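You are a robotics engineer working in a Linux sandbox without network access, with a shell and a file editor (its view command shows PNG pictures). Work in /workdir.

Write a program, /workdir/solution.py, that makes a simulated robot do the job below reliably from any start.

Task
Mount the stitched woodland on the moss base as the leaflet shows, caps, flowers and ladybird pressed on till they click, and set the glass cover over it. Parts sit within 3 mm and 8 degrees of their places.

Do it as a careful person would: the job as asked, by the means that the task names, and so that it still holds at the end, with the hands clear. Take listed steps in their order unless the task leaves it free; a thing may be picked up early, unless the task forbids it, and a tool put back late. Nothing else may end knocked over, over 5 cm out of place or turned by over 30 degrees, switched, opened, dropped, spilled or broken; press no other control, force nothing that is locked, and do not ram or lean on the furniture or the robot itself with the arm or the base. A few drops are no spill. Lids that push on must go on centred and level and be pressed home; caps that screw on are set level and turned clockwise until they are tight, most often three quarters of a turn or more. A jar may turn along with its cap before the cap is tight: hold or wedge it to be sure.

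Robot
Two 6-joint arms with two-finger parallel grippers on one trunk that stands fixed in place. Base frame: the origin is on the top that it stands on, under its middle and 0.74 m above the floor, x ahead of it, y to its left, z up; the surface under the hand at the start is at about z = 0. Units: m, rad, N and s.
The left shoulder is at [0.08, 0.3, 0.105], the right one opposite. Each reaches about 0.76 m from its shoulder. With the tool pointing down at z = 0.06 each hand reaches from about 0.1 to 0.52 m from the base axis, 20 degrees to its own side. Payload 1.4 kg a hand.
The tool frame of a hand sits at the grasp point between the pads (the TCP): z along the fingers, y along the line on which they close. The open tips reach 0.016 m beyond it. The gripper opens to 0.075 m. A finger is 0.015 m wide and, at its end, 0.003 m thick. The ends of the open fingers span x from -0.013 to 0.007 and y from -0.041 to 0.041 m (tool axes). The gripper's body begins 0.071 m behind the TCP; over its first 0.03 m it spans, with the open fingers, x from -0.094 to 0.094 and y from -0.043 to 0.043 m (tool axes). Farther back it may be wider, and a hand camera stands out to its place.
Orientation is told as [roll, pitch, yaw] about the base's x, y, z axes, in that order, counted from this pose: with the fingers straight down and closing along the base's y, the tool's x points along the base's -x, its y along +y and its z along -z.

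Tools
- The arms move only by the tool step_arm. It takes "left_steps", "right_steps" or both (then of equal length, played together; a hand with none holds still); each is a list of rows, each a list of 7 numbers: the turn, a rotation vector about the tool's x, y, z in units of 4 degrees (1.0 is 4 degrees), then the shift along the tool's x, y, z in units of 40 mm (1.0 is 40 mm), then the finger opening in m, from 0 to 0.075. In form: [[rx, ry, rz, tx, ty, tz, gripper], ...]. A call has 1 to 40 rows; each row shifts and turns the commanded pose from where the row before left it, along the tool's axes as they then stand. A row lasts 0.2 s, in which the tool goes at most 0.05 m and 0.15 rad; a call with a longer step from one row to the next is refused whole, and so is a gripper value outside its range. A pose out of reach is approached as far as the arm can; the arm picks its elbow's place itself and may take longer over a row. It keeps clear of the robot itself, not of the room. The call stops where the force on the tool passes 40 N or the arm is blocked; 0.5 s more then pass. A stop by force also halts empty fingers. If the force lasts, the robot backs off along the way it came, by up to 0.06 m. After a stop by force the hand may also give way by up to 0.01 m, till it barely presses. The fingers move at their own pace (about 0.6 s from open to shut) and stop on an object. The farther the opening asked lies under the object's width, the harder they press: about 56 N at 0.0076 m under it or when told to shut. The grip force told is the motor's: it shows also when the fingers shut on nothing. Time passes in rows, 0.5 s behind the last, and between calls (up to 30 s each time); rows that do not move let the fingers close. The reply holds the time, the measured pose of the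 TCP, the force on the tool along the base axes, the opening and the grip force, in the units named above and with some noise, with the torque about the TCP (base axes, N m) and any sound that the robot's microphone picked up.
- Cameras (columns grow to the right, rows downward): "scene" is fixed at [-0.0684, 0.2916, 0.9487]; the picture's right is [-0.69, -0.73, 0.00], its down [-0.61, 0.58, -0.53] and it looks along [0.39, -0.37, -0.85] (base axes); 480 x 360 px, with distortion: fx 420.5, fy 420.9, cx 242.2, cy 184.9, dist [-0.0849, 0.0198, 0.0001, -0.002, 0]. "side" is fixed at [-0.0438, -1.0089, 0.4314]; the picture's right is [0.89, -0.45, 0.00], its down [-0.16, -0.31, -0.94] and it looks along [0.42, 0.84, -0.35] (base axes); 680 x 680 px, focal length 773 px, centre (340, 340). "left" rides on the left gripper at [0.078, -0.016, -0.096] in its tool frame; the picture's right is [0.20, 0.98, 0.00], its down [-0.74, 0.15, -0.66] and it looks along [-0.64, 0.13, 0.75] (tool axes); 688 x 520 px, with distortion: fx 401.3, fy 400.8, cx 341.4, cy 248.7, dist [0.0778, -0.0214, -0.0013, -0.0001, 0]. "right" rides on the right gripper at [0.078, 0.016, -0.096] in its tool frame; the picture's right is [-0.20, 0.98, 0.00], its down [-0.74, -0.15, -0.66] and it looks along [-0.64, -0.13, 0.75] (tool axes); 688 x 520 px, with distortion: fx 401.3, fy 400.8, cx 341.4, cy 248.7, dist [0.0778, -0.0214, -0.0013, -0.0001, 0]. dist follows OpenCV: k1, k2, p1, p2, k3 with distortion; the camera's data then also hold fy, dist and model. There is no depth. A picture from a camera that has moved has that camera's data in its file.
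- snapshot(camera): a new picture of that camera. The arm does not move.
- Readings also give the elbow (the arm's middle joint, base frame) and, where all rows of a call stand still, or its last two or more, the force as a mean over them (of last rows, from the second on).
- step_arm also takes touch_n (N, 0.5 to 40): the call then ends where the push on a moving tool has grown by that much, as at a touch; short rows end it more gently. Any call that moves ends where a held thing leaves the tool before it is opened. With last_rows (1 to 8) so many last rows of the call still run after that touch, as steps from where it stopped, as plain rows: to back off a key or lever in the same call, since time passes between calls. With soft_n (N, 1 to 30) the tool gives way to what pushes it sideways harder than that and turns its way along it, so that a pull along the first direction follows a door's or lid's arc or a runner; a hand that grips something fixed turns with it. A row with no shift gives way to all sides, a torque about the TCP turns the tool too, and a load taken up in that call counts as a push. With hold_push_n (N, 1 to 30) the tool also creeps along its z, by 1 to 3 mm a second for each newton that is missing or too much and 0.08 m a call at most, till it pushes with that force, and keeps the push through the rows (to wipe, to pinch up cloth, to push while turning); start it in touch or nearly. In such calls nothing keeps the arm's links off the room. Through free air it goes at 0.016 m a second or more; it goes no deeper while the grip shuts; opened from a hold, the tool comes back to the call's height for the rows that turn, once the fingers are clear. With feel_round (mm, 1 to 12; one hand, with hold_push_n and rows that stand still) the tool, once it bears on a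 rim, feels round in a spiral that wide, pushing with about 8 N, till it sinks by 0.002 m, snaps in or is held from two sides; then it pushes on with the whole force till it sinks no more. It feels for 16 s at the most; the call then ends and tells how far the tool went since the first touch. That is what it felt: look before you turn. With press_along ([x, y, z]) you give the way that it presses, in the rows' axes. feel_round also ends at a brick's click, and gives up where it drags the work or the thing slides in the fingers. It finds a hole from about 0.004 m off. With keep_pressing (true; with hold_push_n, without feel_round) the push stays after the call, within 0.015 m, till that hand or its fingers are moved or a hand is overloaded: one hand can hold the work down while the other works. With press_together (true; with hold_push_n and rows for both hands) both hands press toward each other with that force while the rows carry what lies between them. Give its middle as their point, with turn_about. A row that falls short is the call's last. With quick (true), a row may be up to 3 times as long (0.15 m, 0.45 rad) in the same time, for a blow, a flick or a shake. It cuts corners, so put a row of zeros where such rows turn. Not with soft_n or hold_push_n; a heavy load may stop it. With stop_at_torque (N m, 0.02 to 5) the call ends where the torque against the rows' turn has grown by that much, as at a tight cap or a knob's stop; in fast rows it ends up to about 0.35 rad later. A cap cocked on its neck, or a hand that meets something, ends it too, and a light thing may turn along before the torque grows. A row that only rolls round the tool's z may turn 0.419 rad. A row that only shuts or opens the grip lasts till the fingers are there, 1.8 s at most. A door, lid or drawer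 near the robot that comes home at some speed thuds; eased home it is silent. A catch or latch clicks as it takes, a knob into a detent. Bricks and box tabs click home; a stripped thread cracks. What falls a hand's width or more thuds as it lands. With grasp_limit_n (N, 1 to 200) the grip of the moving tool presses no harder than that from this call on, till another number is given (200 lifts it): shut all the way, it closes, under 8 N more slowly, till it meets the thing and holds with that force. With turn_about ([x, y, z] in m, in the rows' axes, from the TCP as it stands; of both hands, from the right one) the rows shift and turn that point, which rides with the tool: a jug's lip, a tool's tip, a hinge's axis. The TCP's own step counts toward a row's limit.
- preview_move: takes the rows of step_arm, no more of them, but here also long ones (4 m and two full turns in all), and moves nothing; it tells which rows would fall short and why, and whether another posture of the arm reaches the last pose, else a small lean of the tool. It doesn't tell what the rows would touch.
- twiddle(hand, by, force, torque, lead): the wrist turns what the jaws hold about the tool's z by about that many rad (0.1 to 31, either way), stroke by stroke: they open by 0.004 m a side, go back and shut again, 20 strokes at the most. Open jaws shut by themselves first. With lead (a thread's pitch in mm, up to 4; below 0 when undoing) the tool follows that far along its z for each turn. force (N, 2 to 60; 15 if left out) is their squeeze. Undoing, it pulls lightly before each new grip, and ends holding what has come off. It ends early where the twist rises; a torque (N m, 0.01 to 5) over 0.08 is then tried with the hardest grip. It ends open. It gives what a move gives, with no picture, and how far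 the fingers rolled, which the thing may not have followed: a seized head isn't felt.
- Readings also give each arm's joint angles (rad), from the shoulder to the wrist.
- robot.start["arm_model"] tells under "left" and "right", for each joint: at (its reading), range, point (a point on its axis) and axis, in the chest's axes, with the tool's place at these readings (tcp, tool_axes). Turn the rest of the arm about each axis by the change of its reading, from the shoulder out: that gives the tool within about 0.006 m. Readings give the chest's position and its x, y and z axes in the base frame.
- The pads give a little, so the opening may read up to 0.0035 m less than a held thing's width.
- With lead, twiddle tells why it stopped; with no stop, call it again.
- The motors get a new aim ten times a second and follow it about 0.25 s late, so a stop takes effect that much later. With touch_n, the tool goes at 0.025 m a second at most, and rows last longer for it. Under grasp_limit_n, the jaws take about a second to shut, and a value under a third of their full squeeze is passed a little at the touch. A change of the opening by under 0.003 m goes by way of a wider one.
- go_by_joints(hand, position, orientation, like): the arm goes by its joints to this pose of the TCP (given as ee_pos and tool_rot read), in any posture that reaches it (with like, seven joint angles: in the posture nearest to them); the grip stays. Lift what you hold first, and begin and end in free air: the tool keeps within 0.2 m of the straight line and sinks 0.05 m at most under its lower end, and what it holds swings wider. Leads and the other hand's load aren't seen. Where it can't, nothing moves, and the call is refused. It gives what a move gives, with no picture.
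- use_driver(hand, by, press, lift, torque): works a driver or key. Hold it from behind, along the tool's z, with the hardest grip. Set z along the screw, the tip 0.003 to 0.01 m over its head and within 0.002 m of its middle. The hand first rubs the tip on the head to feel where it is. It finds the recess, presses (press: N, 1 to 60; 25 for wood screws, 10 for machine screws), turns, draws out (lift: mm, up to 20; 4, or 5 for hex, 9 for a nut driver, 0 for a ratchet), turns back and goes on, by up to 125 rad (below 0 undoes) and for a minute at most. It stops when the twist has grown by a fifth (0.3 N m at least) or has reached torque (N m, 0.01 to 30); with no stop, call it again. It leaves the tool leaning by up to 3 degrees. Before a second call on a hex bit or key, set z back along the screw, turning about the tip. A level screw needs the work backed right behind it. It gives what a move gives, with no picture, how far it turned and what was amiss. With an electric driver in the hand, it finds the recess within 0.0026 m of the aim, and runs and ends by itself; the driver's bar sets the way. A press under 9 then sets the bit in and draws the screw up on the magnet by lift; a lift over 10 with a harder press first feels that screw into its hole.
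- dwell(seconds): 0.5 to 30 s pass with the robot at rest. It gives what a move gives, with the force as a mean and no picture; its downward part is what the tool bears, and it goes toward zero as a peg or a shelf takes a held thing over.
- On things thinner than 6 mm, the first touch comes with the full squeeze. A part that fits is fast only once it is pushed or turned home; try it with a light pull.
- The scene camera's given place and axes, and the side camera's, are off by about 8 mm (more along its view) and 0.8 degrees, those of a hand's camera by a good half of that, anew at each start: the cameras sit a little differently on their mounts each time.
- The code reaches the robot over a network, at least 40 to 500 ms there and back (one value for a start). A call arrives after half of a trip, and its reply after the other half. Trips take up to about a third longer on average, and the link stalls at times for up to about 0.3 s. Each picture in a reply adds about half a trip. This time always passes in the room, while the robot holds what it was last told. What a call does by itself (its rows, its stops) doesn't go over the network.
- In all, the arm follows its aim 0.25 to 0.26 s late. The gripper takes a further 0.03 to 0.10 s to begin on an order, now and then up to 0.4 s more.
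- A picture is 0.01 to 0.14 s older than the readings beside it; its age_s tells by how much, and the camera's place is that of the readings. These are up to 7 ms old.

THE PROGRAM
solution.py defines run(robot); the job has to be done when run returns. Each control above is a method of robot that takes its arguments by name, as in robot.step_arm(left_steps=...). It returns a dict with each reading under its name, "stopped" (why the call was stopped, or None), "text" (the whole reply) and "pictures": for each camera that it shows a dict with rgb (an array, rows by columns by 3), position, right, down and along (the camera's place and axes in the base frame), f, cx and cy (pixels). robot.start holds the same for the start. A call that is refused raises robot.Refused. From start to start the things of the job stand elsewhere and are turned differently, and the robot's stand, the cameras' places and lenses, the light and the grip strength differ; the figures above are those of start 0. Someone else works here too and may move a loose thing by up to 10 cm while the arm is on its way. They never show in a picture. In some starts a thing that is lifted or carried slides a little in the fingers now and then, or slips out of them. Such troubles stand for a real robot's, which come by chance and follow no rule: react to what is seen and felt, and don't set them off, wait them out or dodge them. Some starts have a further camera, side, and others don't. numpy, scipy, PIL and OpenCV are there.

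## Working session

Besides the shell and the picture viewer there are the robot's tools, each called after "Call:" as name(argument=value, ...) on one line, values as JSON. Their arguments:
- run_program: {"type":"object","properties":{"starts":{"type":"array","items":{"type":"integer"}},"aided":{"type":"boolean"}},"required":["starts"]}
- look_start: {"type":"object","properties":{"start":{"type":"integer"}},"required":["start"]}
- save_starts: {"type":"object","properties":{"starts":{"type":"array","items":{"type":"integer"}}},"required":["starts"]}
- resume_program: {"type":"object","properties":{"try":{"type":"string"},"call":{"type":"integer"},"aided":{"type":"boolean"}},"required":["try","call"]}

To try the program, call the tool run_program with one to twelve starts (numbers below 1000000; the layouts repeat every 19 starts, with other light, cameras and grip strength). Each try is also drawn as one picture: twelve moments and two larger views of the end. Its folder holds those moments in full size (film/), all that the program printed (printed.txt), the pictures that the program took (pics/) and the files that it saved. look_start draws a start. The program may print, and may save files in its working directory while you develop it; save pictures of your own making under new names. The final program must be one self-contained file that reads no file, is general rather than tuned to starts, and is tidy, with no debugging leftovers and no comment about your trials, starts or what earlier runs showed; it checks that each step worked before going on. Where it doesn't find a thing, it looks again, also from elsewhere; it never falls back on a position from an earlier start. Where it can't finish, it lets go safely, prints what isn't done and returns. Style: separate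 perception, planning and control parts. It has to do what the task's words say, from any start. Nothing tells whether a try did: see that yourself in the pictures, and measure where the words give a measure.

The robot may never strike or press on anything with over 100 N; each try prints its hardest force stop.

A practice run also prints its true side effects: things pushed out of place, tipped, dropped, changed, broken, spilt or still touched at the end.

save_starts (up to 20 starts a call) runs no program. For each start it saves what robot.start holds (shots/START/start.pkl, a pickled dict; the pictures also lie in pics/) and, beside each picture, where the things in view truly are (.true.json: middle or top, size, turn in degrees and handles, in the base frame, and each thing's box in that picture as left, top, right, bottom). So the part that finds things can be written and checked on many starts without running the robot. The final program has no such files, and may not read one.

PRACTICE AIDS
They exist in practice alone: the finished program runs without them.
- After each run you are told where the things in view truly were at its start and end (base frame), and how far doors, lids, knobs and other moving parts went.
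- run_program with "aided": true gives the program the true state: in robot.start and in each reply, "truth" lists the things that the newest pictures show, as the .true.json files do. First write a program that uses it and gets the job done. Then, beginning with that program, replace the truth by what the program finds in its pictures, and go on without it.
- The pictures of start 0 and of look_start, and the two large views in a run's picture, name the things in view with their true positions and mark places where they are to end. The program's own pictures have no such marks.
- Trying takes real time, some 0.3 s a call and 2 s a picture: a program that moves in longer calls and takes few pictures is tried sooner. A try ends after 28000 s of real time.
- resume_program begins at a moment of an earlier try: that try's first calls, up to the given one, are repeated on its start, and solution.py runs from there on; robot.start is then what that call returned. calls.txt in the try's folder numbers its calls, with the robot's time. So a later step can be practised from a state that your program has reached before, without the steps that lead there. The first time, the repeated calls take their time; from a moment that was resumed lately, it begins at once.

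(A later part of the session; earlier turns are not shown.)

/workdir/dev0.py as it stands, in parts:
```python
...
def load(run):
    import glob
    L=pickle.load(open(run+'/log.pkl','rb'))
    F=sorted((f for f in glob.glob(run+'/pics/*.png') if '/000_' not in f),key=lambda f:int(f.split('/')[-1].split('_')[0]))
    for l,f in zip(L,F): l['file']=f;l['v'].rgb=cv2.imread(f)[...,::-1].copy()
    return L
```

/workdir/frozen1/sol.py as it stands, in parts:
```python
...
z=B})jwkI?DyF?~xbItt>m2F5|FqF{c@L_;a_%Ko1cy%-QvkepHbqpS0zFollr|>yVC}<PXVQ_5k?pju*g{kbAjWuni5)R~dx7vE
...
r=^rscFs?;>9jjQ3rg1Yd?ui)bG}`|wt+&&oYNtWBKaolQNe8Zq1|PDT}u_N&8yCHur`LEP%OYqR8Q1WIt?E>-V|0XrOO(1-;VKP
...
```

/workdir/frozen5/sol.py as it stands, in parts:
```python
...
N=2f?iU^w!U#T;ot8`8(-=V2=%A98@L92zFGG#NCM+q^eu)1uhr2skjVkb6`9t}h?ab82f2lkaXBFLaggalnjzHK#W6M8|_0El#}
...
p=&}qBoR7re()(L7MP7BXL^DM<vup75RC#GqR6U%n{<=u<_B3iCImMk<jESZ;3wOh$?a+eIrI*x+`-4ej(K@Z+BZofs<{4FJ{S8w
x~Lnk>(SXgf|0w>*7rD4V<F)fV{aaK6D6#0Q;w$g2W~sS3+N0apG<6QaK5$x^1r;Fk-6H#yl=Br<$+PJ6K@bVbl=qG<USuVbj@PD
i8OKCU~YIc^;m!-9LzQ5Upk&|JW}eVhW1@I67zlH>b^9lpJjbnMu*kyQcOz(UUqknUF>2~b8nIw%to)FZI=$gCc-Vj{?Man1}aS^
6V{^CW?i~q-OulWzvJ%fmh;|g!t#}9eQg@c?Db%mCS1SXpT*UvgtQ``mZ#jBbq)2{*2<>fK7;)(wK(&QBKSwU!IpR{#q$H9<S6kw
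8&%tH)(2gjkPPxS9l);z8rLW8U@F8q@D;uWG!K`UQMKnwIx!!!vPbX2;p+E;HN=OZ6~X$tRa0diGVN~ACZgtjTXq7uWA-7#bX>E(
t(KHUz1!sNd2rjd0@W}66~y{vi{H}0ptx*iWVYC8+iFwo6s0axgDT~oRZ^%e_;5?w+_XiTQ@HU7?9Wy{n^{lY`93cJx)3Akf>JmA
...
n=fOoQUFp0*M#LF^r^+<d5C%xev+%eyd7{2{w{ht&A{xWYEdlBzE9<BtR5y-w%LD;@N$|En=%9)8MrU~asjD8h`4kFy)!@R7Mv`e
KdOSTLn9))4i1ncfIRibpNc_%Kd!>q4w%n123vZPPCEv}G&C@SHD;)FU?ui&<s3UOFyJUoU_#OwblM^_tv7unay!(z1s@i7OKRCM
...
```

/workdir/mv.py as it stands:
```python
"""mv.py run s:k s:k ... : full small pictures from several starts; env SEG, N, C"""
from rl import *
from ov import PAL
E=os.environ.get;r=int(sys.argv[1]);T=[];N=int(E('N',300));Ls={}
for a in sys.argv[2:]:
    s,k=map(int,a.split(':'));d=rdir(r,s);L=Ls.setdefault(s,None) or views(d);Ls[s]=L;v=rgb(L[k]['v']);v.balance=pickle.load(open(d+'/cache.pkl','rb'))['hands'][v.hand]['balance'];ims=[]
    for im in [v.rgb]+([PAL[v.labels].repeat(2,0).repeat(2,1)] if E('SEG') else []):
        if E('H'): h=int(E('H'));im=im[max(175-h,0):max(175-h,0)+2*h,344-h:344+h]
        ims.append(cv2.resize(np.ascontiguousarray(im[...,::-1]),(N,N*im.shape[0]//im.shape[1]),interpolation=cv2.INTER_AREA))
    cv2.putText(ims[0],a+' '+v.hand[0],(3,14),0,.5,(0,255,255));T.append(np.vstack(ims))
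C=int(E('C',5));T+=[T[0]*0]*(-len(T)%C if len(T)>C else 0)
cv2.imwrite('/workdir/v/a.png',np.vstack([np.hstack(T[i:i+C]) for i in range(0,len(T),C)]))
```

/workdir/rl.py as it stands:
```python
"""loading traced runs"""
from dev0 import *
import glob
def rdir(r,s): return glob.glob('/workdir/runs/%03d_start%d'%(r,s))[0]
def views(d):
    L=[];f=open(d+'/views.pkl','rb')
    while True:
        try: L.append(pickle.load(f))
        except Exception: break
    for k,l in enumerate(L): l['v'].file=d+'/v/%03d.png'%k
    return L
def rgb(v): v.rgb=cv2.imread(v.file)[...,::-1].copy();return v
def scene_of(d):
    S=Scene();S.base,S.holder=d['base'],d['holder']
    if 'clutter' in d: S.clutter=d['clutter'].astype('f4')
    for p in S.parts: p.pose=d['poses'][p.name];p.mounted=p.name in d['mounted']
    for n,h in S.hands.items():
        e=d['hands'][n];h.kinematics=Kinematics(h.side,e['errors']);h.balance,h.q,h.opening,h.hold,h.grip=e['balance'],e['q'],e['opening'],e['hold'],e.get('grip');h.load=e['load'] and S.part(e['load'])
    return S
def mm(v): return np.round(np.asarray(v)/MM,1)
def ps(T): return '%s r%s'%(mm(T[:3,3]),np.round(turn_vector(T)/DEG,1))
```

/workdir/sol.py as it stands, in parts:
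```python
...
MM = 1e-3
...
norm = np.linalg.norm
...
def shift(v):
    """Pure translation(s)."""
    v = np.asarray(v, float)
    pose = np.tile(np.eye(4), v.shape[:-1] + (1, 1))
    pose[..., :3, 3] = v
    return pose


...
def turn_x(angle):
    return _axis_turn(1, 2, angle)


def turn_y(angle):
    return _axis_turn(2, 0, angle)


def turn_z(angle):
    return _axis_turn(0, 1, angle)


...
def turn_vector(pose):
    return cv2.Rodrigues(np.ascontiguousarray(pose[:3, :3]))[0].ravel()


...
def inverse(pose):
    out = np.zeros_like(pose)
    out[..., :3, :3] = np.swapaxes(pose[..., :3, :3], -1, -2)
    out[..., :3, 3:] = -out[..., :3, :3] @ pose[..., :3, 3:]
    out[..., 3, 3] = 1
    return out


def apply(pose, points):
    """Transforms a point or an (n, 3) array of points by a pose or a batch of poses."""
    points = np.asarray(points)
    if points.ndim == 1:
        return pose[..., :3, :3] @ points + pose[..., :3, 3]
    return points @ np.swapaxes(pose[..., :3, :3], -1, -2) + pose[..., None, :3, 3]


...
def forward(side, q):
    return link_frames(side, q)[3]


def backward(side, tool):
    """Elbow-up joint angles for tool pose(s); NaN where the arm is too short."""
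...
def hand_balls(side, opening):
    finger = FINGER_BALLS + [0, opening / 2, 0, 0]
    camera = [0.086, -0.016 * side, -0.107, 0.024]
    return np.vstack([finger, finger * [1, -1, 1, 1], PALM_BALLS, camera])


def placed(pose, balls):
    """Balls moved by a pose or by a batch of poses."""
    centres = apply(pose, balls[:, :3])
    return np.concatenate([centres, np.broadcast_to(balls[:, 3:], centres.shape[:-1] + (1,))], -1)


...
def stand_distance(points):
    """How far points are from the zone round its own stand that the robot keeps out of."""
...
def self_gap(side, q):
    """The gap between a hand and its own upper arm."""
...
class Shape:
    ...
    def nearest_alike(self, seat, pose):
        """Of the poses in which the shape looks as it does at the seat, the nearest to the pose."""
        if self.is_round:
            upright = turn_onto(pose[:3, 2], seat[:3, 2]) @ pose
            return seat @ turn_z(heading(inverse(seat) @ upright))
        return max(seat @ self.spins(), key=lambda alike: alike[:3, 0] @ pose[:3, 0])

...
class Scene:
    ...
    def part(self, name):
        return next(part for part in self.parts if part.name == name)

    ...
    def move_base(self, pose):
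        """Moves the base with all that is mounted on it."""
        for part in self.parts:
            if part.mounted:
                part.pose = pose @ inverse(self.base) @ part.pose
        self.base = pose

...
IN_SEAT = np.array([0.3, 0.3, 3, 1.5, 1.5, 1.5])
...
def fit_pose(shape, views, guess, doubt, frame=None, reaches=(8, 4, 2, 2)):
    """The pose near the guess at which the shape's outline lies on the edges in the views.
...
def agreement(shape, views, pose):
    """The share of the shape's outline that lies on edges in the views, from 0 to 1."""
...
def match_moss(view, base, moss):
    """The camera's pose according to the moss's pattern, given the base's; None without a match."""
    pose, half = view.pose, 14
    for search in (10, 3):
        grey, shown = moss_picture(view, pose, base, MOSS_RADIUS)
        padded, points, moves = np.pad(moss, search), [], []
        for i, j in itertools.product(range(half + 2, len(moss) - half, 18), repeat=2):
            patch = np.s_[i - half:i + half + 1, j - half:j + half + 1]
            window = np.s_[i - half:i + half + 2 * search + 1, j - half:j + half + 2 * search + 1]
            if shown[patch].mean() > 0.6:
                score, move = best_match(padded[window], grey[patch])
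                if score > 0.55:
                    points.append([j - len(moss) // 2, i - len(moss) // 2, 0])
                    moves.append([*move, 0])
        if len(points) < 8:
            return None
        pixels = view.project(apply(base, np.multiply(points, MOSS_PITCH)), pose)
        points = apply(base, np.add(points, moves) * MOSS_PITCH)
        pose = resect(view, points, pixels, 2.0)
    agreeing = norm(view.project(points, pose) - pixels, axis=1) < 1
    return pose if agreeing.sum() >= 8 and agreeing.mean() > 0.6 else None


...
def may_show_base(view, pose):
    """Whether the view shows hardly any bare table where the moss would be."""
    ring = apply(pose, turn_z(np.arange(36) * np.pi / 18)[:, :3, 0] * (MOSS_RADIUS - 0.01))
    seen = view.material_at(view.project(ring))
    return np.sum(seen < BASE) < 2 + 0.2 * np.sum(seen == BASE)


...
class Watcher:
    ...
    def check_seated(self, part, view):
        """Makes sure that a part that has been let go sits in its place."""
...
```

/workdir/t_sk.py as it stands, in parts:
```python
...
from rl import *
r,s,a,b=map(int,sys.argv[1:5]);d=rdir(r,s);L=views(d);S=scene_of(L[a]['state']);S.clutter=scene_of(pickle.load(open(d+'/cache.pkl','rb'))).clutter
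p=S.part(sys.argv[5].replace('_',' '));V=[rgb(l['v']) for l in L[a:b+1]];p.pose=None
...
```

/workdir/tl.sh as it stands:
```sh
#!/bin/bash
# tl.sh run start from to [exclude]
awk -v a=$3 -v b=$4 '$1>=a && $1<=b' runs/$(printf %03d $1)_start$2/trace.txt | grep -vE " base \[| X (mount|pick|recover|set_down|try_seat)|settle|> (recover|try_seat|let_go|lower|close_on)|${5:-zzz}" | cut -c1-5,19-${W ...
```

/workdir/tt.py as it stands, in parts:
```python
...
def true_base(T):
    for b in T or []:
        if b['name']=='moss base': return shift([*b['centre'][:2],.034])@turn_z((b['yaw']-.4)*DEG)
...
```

```bash
cd /workdir && cat > t_own.py <<'E'
from rl import *
for d in sorted(glob.glob('runs/01[6-9]_start*')):
    if not os.path.exists(d+'/end.pkl'): continue
    ok=[];n=0
    for _,k,A,R in pickle.load(open(d+'/end.pkl','rb'))['calls']:
        h=A.get('hand') or list(A)[0].split('_')[0];r,p,y=R[h+'_tool_rot'];s=SIDES[h]
        q=backward(s,shift(R[h+'_ee_pos'])@turn_z(y)@turn_y(p)@turn_x(r)@TOOL_DOWN)
        b=placed(forward(s,q),hand_balls(s,R[h+'_width']));g=stand_distance(b[:,:3])-b[:,3];sg=self_gap(s,q)
        if 'meet the robot' in R['text']:
            n+=1
            if n<6: print(d[5:],h[0],q.round(2),'self %.0f stand %.0f'%(sg/MM,g.min()/MM),mm(hand_balls(s,R[h+'_width'])[g.argmin()]),mm(b[g.argmin(),:3]))
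        else: ok.append((sg,g.min()))
    ok=np.array(ok)
    if ok.min()<.004: print('   ',d[5:],'ok min',mm(np.nanmin(ok,0)))
E
timeout 500 python3 t_own.py
```

```text
016_start1 l [-1.46 -0.01  2.4   1.01  0.18  0.67] self 31 stand -10 [  3.  -35.2  -2.    3.7] [104.7 191.6  18.5]
016_start1 l [-1.4  -0.22  2.49  0.97  0.11  0.99] self 39 stand -8 [-11.  -36.3 -13.    5. ] [103.1 188.9  30.4]
    016_start1 ok min [ 31.6 -10. ]
016_start14 l [-1.54 -0.36  2.55  0.97  0.04  1.14] self 28 stand -0 [  2.  -19.4 -13.    5. ] [103.3 180.9  32.9]
    016_start14 ok min [11.7 -0.2]
016_start3 r [ 2.23  0.73  1.56 -0.93 -0.94  1.33] self 214 stand 136 [ -44.    0. -195.   35.] [-250.3   61.1  194.9]
016_start3 l [-1.73  0.34  1.68  1.    0.49  1.73] self 187 stand -10 [-86.  -46.6 -60.   15. ] [ 26.7 -24.  114.4]
016_start3 l [-1.72  0.66  1.43  1.02  0.3   1.53] self 185 stand 7 [ 3.  35.2 -2.   3.7] [  83.8 -173.4   27.6]
    016_start3 ok min [  2.3 -10.9]
    016_start4 ok min [11.9  0.3]
016_start5 r [ 1.56 -0.24  2.53  0.94 -0.36 -1.2 ] self 48 stand 6 [-33.   38.7 -26.    7.5] [ 107.  -178.2   42.2]
016_start5 r [ 1.57 -0.23  2.53  0.95 -0.36 -1.19] self 48 stand 6 [-33.   38.7 -26.    7.5] [ 106.4 -178.4   42.5]
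016_start7 r [ 0.96 -0.02  2.39  1.06  0.24  0.75] self 49 stand -5 [  3.  -35.2  -2.    3.7] [  84.5 -186.5   29.8]
    016_start7 ok min [ 1.5 -5.5]
    018_start10 ok min [2.3 6.6]
    018_start14 ok min [13.  -2.4]
    018_start18 ok min [ 8.2 -2.7]
    018_start2 ok min [ 6.  -1.1]
    019_start21 ok min [10.7  0.5]
    019_start26 ok min [-1.4  1.4]
019_start35 r [ 0.21 -0.35  2.28  0.7   0.12 -0.14] self 42 stand 66 [  86.   16. -107.   24.] [ 186.5 -268.7  141.3]
019_start35 r [ 0.27 -0.41  2.42  1.23 -0.06 -0.58] self -0 stand 24 [ -3.   42.6 -42.   11. ] [ 140.4 -272.2  104.2]
019_start35 r [ 0.5  -0.28  2.42  1.23 -0.15 -0.57] self 4 stand 25 [ 5.  32.3 14.5  1.7] [ 135.5 -288.    44.1]
019_start35 r [ 0.27 -0.4   2.43  1.23 -0.06 -0.59] self 0 stand 23 [ -3.   42.6 -42.   11. ] [ 139.6 -272.4  103.5]
019_start35 r [ 0.23 -0.39  2.44  1.2  -0.07 -0.59] self 1 stand 26 [ -4.   46.6 -60.   15. ] [ 143.2 -271.6  115.7]
    019_start35 ok min [-1.2 20.8]
    019_start37 ok min [12. -0.]
```

```bash
cd /workdir && W=140 ./tl.sh 19 31 112 140 "look|X |travel|relax|glide|glance" | head -24; echo; W=140 ./tl.sh 19 35 296 316 "look|X |travel|relax" | head -24; echo; W=140 ./tl.sh 19 35 345 368 "look|X |travel|relax|glide|glance" | head -18; grep -h "passed its limit" runs/019*/trace.txt | cut -c1-70
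```

```text
 115 dip 11.5 F[-5.5 0.1 6.1] w17.9 off [0.5 -0.6 12.2]
 116 press 13 F[-0.6 -1.3 16.3] w17.9 off [1.9 1.3 10. ] 
 117 NOMATCH
 119 dip -6.0 F[0.4 -1.2 -0.2] w17.9 off [-1.2 0.1 17.1]
 119 is_stuck False
 119 = False
 120 measure_load 0.22/0.40 hold [3.4 -0.9 -6.7] r[0. -0.3 -0. ] off [3. 6.5 18.4] T [-1.3 -2.7 16. ] tilt 0
 122 measure_load 0.24/0.40 hold [3.4 -0.9 -6.7] r[0. -0.3 -0. ] off [0.3 0.9 15. ] T [-4.4 -8.3 13. ] tilt 1
 126 dip 12.8 F[-6. -1.2 8.8] w17.9 off [-0.5 0.1 13.8]
 127 press 13 F[0.7 -0.5 16.8] w17.9 off [0.2 3. 11.8] 
 128 NOMATCH
 130 dip -6.0 F[2.4 -1.6 -0.8] w17.9 off [-2.5 0.7 19.8]
 130 is_stuck False
 130 = False
 131 measure_load 0.24/0.40 hold [4.7 -1.2 -9.3] r[0. -0.3 -0. ] off [-0.4 1.6 20.1] T [-6. -10.6 17. ] tilt 1
 135 dip 13.4 F[-6.8 -0.7 7.6] w17.9 off [-0.2 -0.9 14. ]
 136 press 13 F[-0.1 -2.4 17.1] w17.9 off [0.2 0.4 12.4] 
 137 NOMATCH
 139 dip -6.0 F[2.1 -0.4 -1.1] w17.9 off [-2.1 -0.9 18.6]
 139 is_stuck False
 139 = False
 140 measure_load 0.34/0.34 hold [4.3 -1.1 -9.5] r[0. -0.3 -0. ] off [-1.4 -1.1 18.8] T [-6.6 -12.8 16. ] tilt 3

 296 = F[-2.2 -3. -0.7] w5.9
 299 glide miss [1.4 -0.2 0.4] F[-1.3 -2.6 -2.5] w20.7 
 301 measure_load 0.33/0.33 hold [6.1 0. 0.7] r[-0.3 -0. -0.3] T tilt 69
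 301 plan tall stalk cost 6.1 right 8/5/-160 takers
 301 > hand_over right
 307 PRINT Setback: the tall stalk has slipped in the right hand.
 308 > put_away right
 308 > set_down right
 308 > set_down right
 308 > set_down right
 308 > set_down right
 308 > set_down right
 308 > set_down right
 308 > set_down right
 308 > set_down right
 308 > set_down right
 308 > set_down right
 308 > set_down right
 308 > set_down right
 308 > set_down right
 308 > set_down right
 308 > set_down right
 308 > set_down right
 308 > set_down right

 347 dip 13.3 F[-3.1 -0.3 2.9] w12.6 off [-1.6 -0. 8.1]
 348 press 13 F[1.5 0.2 13.8] w12.6 off [-1.1 -1.1 4.8] 
 351 dip -6.0 F[1. -1.5 0.4] w12.6 off [-1.9 2.9 16.6]
 351 is_stuck False
 351 = False
 352 measure_load 0.42/0.42 hold [4.9 1.3 -0. ] r[-0.9 -1.2 -1.1] off [0.9 3.2 15.4] T [0.7 0.7 9.5] tilt 178
 357 dip 13.0 F[-2.4 0.3 1. ] w12.6 off [0. 1.8 10.3]
 358 press 13 F[0.2 -1.9 15.1] w12.6 off [1.4 1.2 6.9] 
 361 dip -6.0 F[1.8 -1.5 -1.2] w12.6 off [-1.3 5.2 19. ]
 361 is_stuck False
 361 = False
 362 measure_load 0.47/0.47 hold [4.8 2.1 -0.9] r[-0.7 -1.6 -0.9] off [0.5 4.1 15.7] T [1.9 2.6 9.5] tilt 176
 364 measure_load 0.50/0.50 hold [5.1 2.2 -1. ] r[-0.1 -0.5 -0.2] off [-0.7 1.5 15.7] T [-0.4 -0.2 9.5] tilt 178
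 367 dip 12.2 F[-2.3 -0.4 4. ] w12.6 off [-1.1 1.1 11. ]
 368 press 13 F[1.1 -1.2 14.4] w12.6 off [0.3 0.4 7.9] 
 151  326.4    36    !! step_arm stopped in row 13 (left hand): the fo
 220  456.2    47    !! step_arm stopped in row 9 (left hand): the for
 419  868.6    84    !! step_arm stopped in row 1 (left hand): the for
 419  868.6    84    X try_seat Trouble stopped in row 1 (left hand): 
 419  868.6    84   X mount Trouble stopped in row 1 (left hand): the 
 419  868.6    84  PRINT Setback: stopped in row 1 (left hand): the fo
 419  868.6    84  > recover stopped in row 1 (left hand): the force o
 249  523.2    52    !! step_arm stopped in row 8 (left hand): the for
 683 1422.7   120    !! step_arm stopped in row 1 (right hand): the fo
 683 1422.7   120    X let_go Trouble stopped in row 1 (right hand): t
 683 1422.7   120   X mount Trouble stopped in row 1 (right hand): the
 683 1422.7   120  PRINT Setback: stopped in row 1 (right hand): the f
 683 1422.7   120  > recover stopped in row 1 (right hand): the force 
 187  425.6    43    !! step_arm stopped in row 11 (left hand): the fo
```

```bash
cd /workdir && W=140 ./tl.sh 19 35 276 296 "X |relax" | head -24; awk '$1>=104 && $1<=112' runs/019_start31/trace.txt | grep -v "settle\|glance" | cut -c1-5,19-140 | sed 's/  */ /g'; SEG=1 N=260 C=5 python3 mv.py 19 31:42 31:44 35:93 35:94 35:95
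```

```text
 276 look left #87
 276 measure_load 0.69/0.69 hold [1.2 0.2 0.4] r[0.2 0. 0.1] T tilt 71
 276 plan tall stalk cost 6.1 right 8/4/-160 takers
 276 > hand_over right
 277 travel right [0.65 0.13 2.4 -1.13 0.71 -1.66] miss [-2.2 2.1 0.7]
 279 travel left [0.07 0.02 1.68 1.22 -0.99 -1.74] miss [0.3 0. 1.4]
 280 look left #88
 281 look right #89
 281 measure_load 0.05/0.69 hold [1.2 0.2 0.4] r[0.2 0. 0.1] T tilt 85
 282 glide miss [-0.9 -0.3 0.9] F[-0.2 0.4 2.2] w30.0 
 283 = F[-0.6 1.6 1.6] w11.8
 286 glide miss [-0.2 0.9 -0.3] F[3. 2.3 -1.1] w15.2 
 287 look left #90
 288 look right #91
 288 measure_load 0.47/0.47 hold [-0.3 0.3 0.4] r[-0. -1.6 0. ] T tilt 85
 288 plan tall stalk cost 10.8 left 13/55/-28 takers
 288 > hand_over left
 289 travel right [-0.8 -0.3 1.35 1.3 -0. -0. ] miss [1.6 0.7 1.3]
 290 travel left [-0.31 -0.42 1.9 0.68 -0.92 -1.03] miss [0.8 1. -2.3]
 292 travel right [0.71 -0.65 2.36 -0.15 0.64 0.01] miss [-0.4 -0. -2. ]
 293 look right #92
 294 look left #93
 294 measure_load 0.51/0.51 hold [-0.7 0.1 0.4] r[-0.3 -1.3 0.2] T tilt 69
 295 glide miss [-0.8 -0.6 -0.3] F[-1.7 -2. -2.8] w24.1 
 104 = F[-4.8 -3.7 -0.7] w17.9
 105 glide miss [ 0.1 0.8 -1.7] F[-0.8 -1.3 -3.5] w17.9 
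 106 look left #42
 106 measure_load 0.24/0.24 hold [ 0.3 -0.5 0.3] r[ 0. 0. -0.] T tilt 1
 106 plan inner acorn cost 6.3 left 19/21/-50 
 106 > mount ('left', 'inner acorn')
 107 travel left [-0.41 -0.16 2.28 0.66 0.82 -1.14] miss [ 1.2 0.8 -2. ]
 107 > try_seat [0. 0.]
 108 look left #43
 108 base [-1. 1. 0.1] r[ 0.2 -0.2 -0.3]
 108 measure_load 0.48/0.48 hold [-0.1 0.1 0.3] r[ 0. -0.2 -0. ] off [ 1.4 -3.7 24.4] T [ 0.4 -6.4 24. ] tilt 0
 109 glide miss [ 0.5 1.3 -0.4] F[-0.3 1.4 2.5] w17.9 off [-1.2 -1.1 15.6]
 110 look left #44
 110 base [ 0.1 -0. -0.3] r[-0.1 0. -0.1]
 110 measure_load 0.40/0.40 hold [-0.1 0.1 0.4] r[ 0. -0.3 -0. ] off [-0.9 -1.9 15.7] T [-2. -4.8 15. ] tilt 0
```

View /workdir/v/a.png

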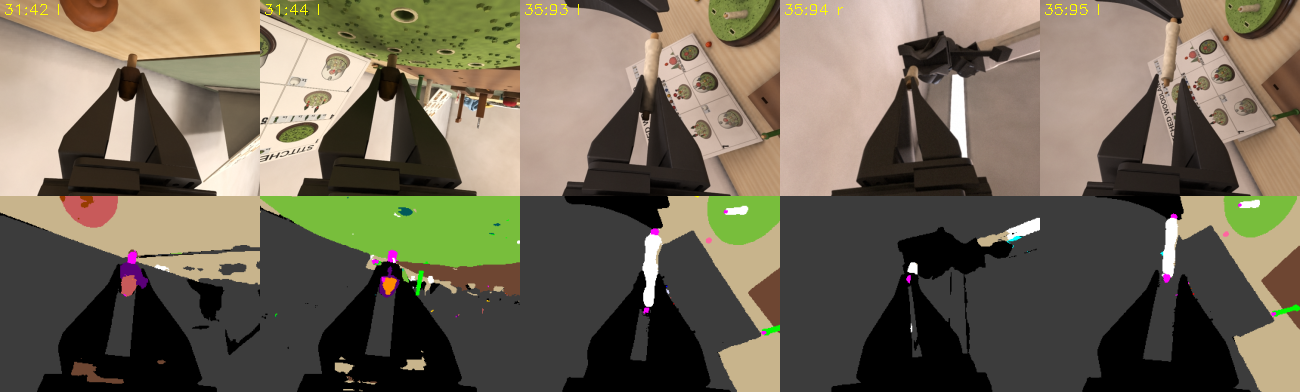

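```bash
cd /workdir && W=140 ./tl.sh 19 35 252 276 "X |relax|glide|glance" | tail -22; SEG=1 N=260 C=5 python3 mv.py 19 35:82 35:83 35:84 35:85 35:86
```

```text
 255 plan tall stalk cost 2.2 left 13/55/-30 pick 
 255 > pick ('left', 'tall stalk', '[428.4 187.4 6.9] r[-0. 0.1 9.9]')
 257 travel left [-0.26 0.03 1.9 0.74 -0.06 -0.01] miss [-0.6 -1.2 1.2]
 258 look left #82
 258 confirm tall stalk 0.92 [1.6 -1.1 -0.1] r[0.1 -0.1 -0.3]
 259 reach_round d [0. 0. 0.] 0.92
 260 = F[0.4 0. 4. ] w11.8
 262 look left #83
 262 measure_load 0.88/0.88 hold [0.8 0.1 0.6] r[-0.2 -1.9 0.1] T tilt 0
 262 plan tall stalk cost 10.8 left 13/56/-28 takers
 262 > hand_over left
 263 travel left [-0.04 -0.63 2.15 0.44 -0.88 -1.12] miss [-0.1 -1.1 -1.2]
 266 travel right [0.62 -0.14 2.03 -0.27 1.08 -0.18] miss [2.8 -1.1 2.4]
 267 look right #84
 268 look left #85
 268 measure_load 0.54/0.88 hold [0.8 0.1 0.6] r[-0.2 -1.9 0.1] T tilt 71
 271 = F[-0.5 -1.6 0.2] w6.3
 275 look right #86
 276 look left #87
 276 measure_load 0.69/0.69 hold [1.2 0.2 0.4] r[0.2 0. 0.1] T tilt 71
 276 plan tall stalk cost 6.1 right 8/4/-160 takers
 276 > hand_over right
```

View /workdir/v/a.png

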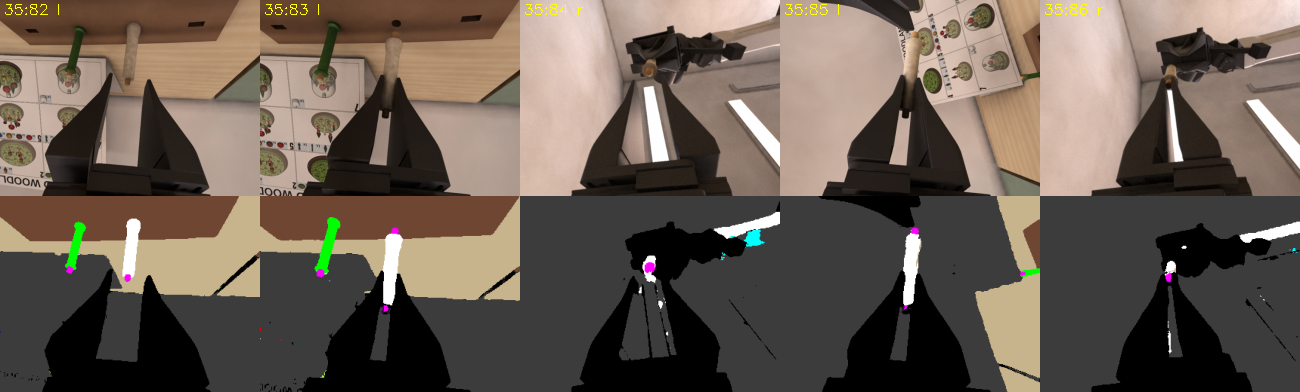

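```bash
cd /workdir && cat > t_mm.py <<'E'
from rl import *
import sol,inspect
from tt import true_base
src=inspect.getsource(match_moss).replace("            if shown[patch].mean() > 0.6:\n","            if shown[patch].mean() > 0.6:\n                N[search]+=1\n").replace("    return pose if agreeing","    N['a']=agreeing.sum();N['p']=len(agreeing)\n    return pose if agreeing")
import collections;sol.N=N=collections.Counter();exec(src,sol.__dict__)
rows=[]
for s in map(int,sys.argv[2:]):
    d=rdir(int(sys.argv[1]),s);L=views(d);B0=true_base(L[0]['truth']);G=pickle.load(open(d+'/cache.pkl','rb'))['base']@inverse(B0);out=[]
    for k,(a,b) in enumerate(zip(L,L[1:])):
        if a['state']['base'] is None or np.allclose(a['state']['base'],b['state']['base']): continue
        B=true_base(a['truth'])
        if B is None: continue
        e=inverse(G@B)@b['state']['base'];bad=norm(e[:3,3])>.015 or norm(turn_vector(e))>.1
        if not bad and k%4: continue
        N.clear();v=rgb(a['v']);r=sol.match_moss(v,b['state']['base'],pickle.load(open(d+'/cache.pkl','rb'))['moss']);rows.append((s,k,bad,N[3],N['a'],r is not None,may_show_base(v,b['state']['base'])));a['v']=None
R=np.array(rows)
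for bad in(0,1):
    x=R[(R[:,2]==bad)&(R[:,5]==1)];f=x[:,4]/x[:,3];o=np.argsort(f*(1-2*bad))[:14];print(bad,len(x),np.percentile(f,[0,5,25,50,100]).round(2) if len(x) else '',['%d:%d %d/%d %d'%(*r[:2],r[4],r[3],r[6]) for r in x[o]])
E
timeout 550 python3 t_mm.py 19 22 36 30 31 34 35 20 &
cat > t_cs.py <<'E'
"""agreement in check_seated views"""
from rl import *
from tt import *
rows=[]
for d in sorted(glob.glob('runs/%03d_start*'%int(sys.argv[1]))):
    if not os.path.exists(d+'/views.pkl'): continue
    L=views(d);T=open(d+'/trace.txt').read()
    for m in re.finditer(r'look \w+ #(\d+)\n(?:.*\n){1,2}.*> check_seated.*\n.*seated \w+ (.*?) [01]\.\d\d',T):
        k=int(m.group(1))
        if k+1>=len(L) or 'cover' in m.group(2): continue
        S=scene_of(L[k]['state']);S.move_base(L[k+1]['state']['base']);p=S.part(m.group(2));v=rgb(L[k]['v']);v.doubt=.3;sh=p.shape.without_foot
        seat=p.shape.nearest_alike(S.seat(p),p.pose);pose=fit_pose(sh,[v],seat,IN_SEAT,seat,(4,2,1.5));rows.append((p.shape.kind,agreement(sh,[v],pose),d[-2:],k,apply(pose-seat,p.shape.middle)[2]/MM));L[k]['v']=None
for kind in sorted({r[0] for r in rows}):
    x=sorted(r[1:] for r in rows if r[0]==kind);z=np.array([r[3] for r in x]);print(kind,len(x),'med %.2f z %.1f+-%.1f max %.1f'%(x[len(x)//2][0],z.mean(),z.std(),z.max()),['%.2f %s:%d'%r[:3] for r in x[:8 if kind=='fern' else 4]])
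E
timeout 550 python3 t_cs.py 19; wait
```

```text
acorn 21 med 0.86 z 0.6+-0.6 max 1.5 ['0.07 22:88', '0.81 26:46', '0.82 37:53', '0.83 31:68']
cap 28 med 0.87 z -0.7+-1.0 max 1.1 ['0.75 22:343', '0.76 19:190', '0.79 37:161', '0.81 26:142']
fern 21 med 0.65 z -0.2+-1.2 max 3.4 ['0.00 30:288', '0.03 26:101', '0.05 21:105', '0.25 37:131', '0.36 19:129', '0.50 31:343', '0.56 35:177', '0.60 26:136']
flower 19 med 0.81 z 0.4+-1.6 max 4.5 ['0.54 35:218', '0.76 19:196', '0.77 37:155', '0.79 21:141']
ladybird 7 med 0.00 z -0.1+-0.2 max 0.0 ['0.00 19:209', '0.00 20:157', '0.00 21:155', '0.00 34:200']
snail 10 med 0.85 z 1.2+-0.8 max 2.2 ['0.78 21:58', '0.82 36:63', '0.85 19:59', '0.85 37:59']
stalk 30 med 0.92 z 0.1+-0.5 max 2.2 ['0.85 19:77', '0.85 30:229', '0.88 36:91', '0.88 31:130']
stem 22 med 0.90 z 0.2+-0.8 max 1.6 ['0.77 20:110', '0.78 35:206', '0.82 36:126', '0.84 22:305']
0 112 [0.5  0.65 0.72 0.76 0.99] ['20:164 61/123 1', '20:108 31/57 1', '36:176 67/120 1', '35:192 48/79 1', '31:84 87/138 1', '34:208 96/149 1', '20:128 68/105 1', '34:176 74/112 1', '35:176 81/122 1', '36:116 60/90 1', '20:68 118/176 1', '31:380 86/128 1', '20:40 113/168 1', '31:120 89/132 1']
1 88 [0.03 0.04 0.05 0.06 0.11] ['22:85 12/110 1', '30:161 13/127 1', '30:162 12/126 1', '30:158 9/95 1', '30:163 12/127 1', '30:187 17/184 0', '30:195 20/218 0', '30:165 11/124 1', '30:169 11/124 1', '30:168 11/126 1', '30:236 22/254 0', '30:188 22/254 0', '30:186 22/255 0', '30:167 11/128 1']
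```

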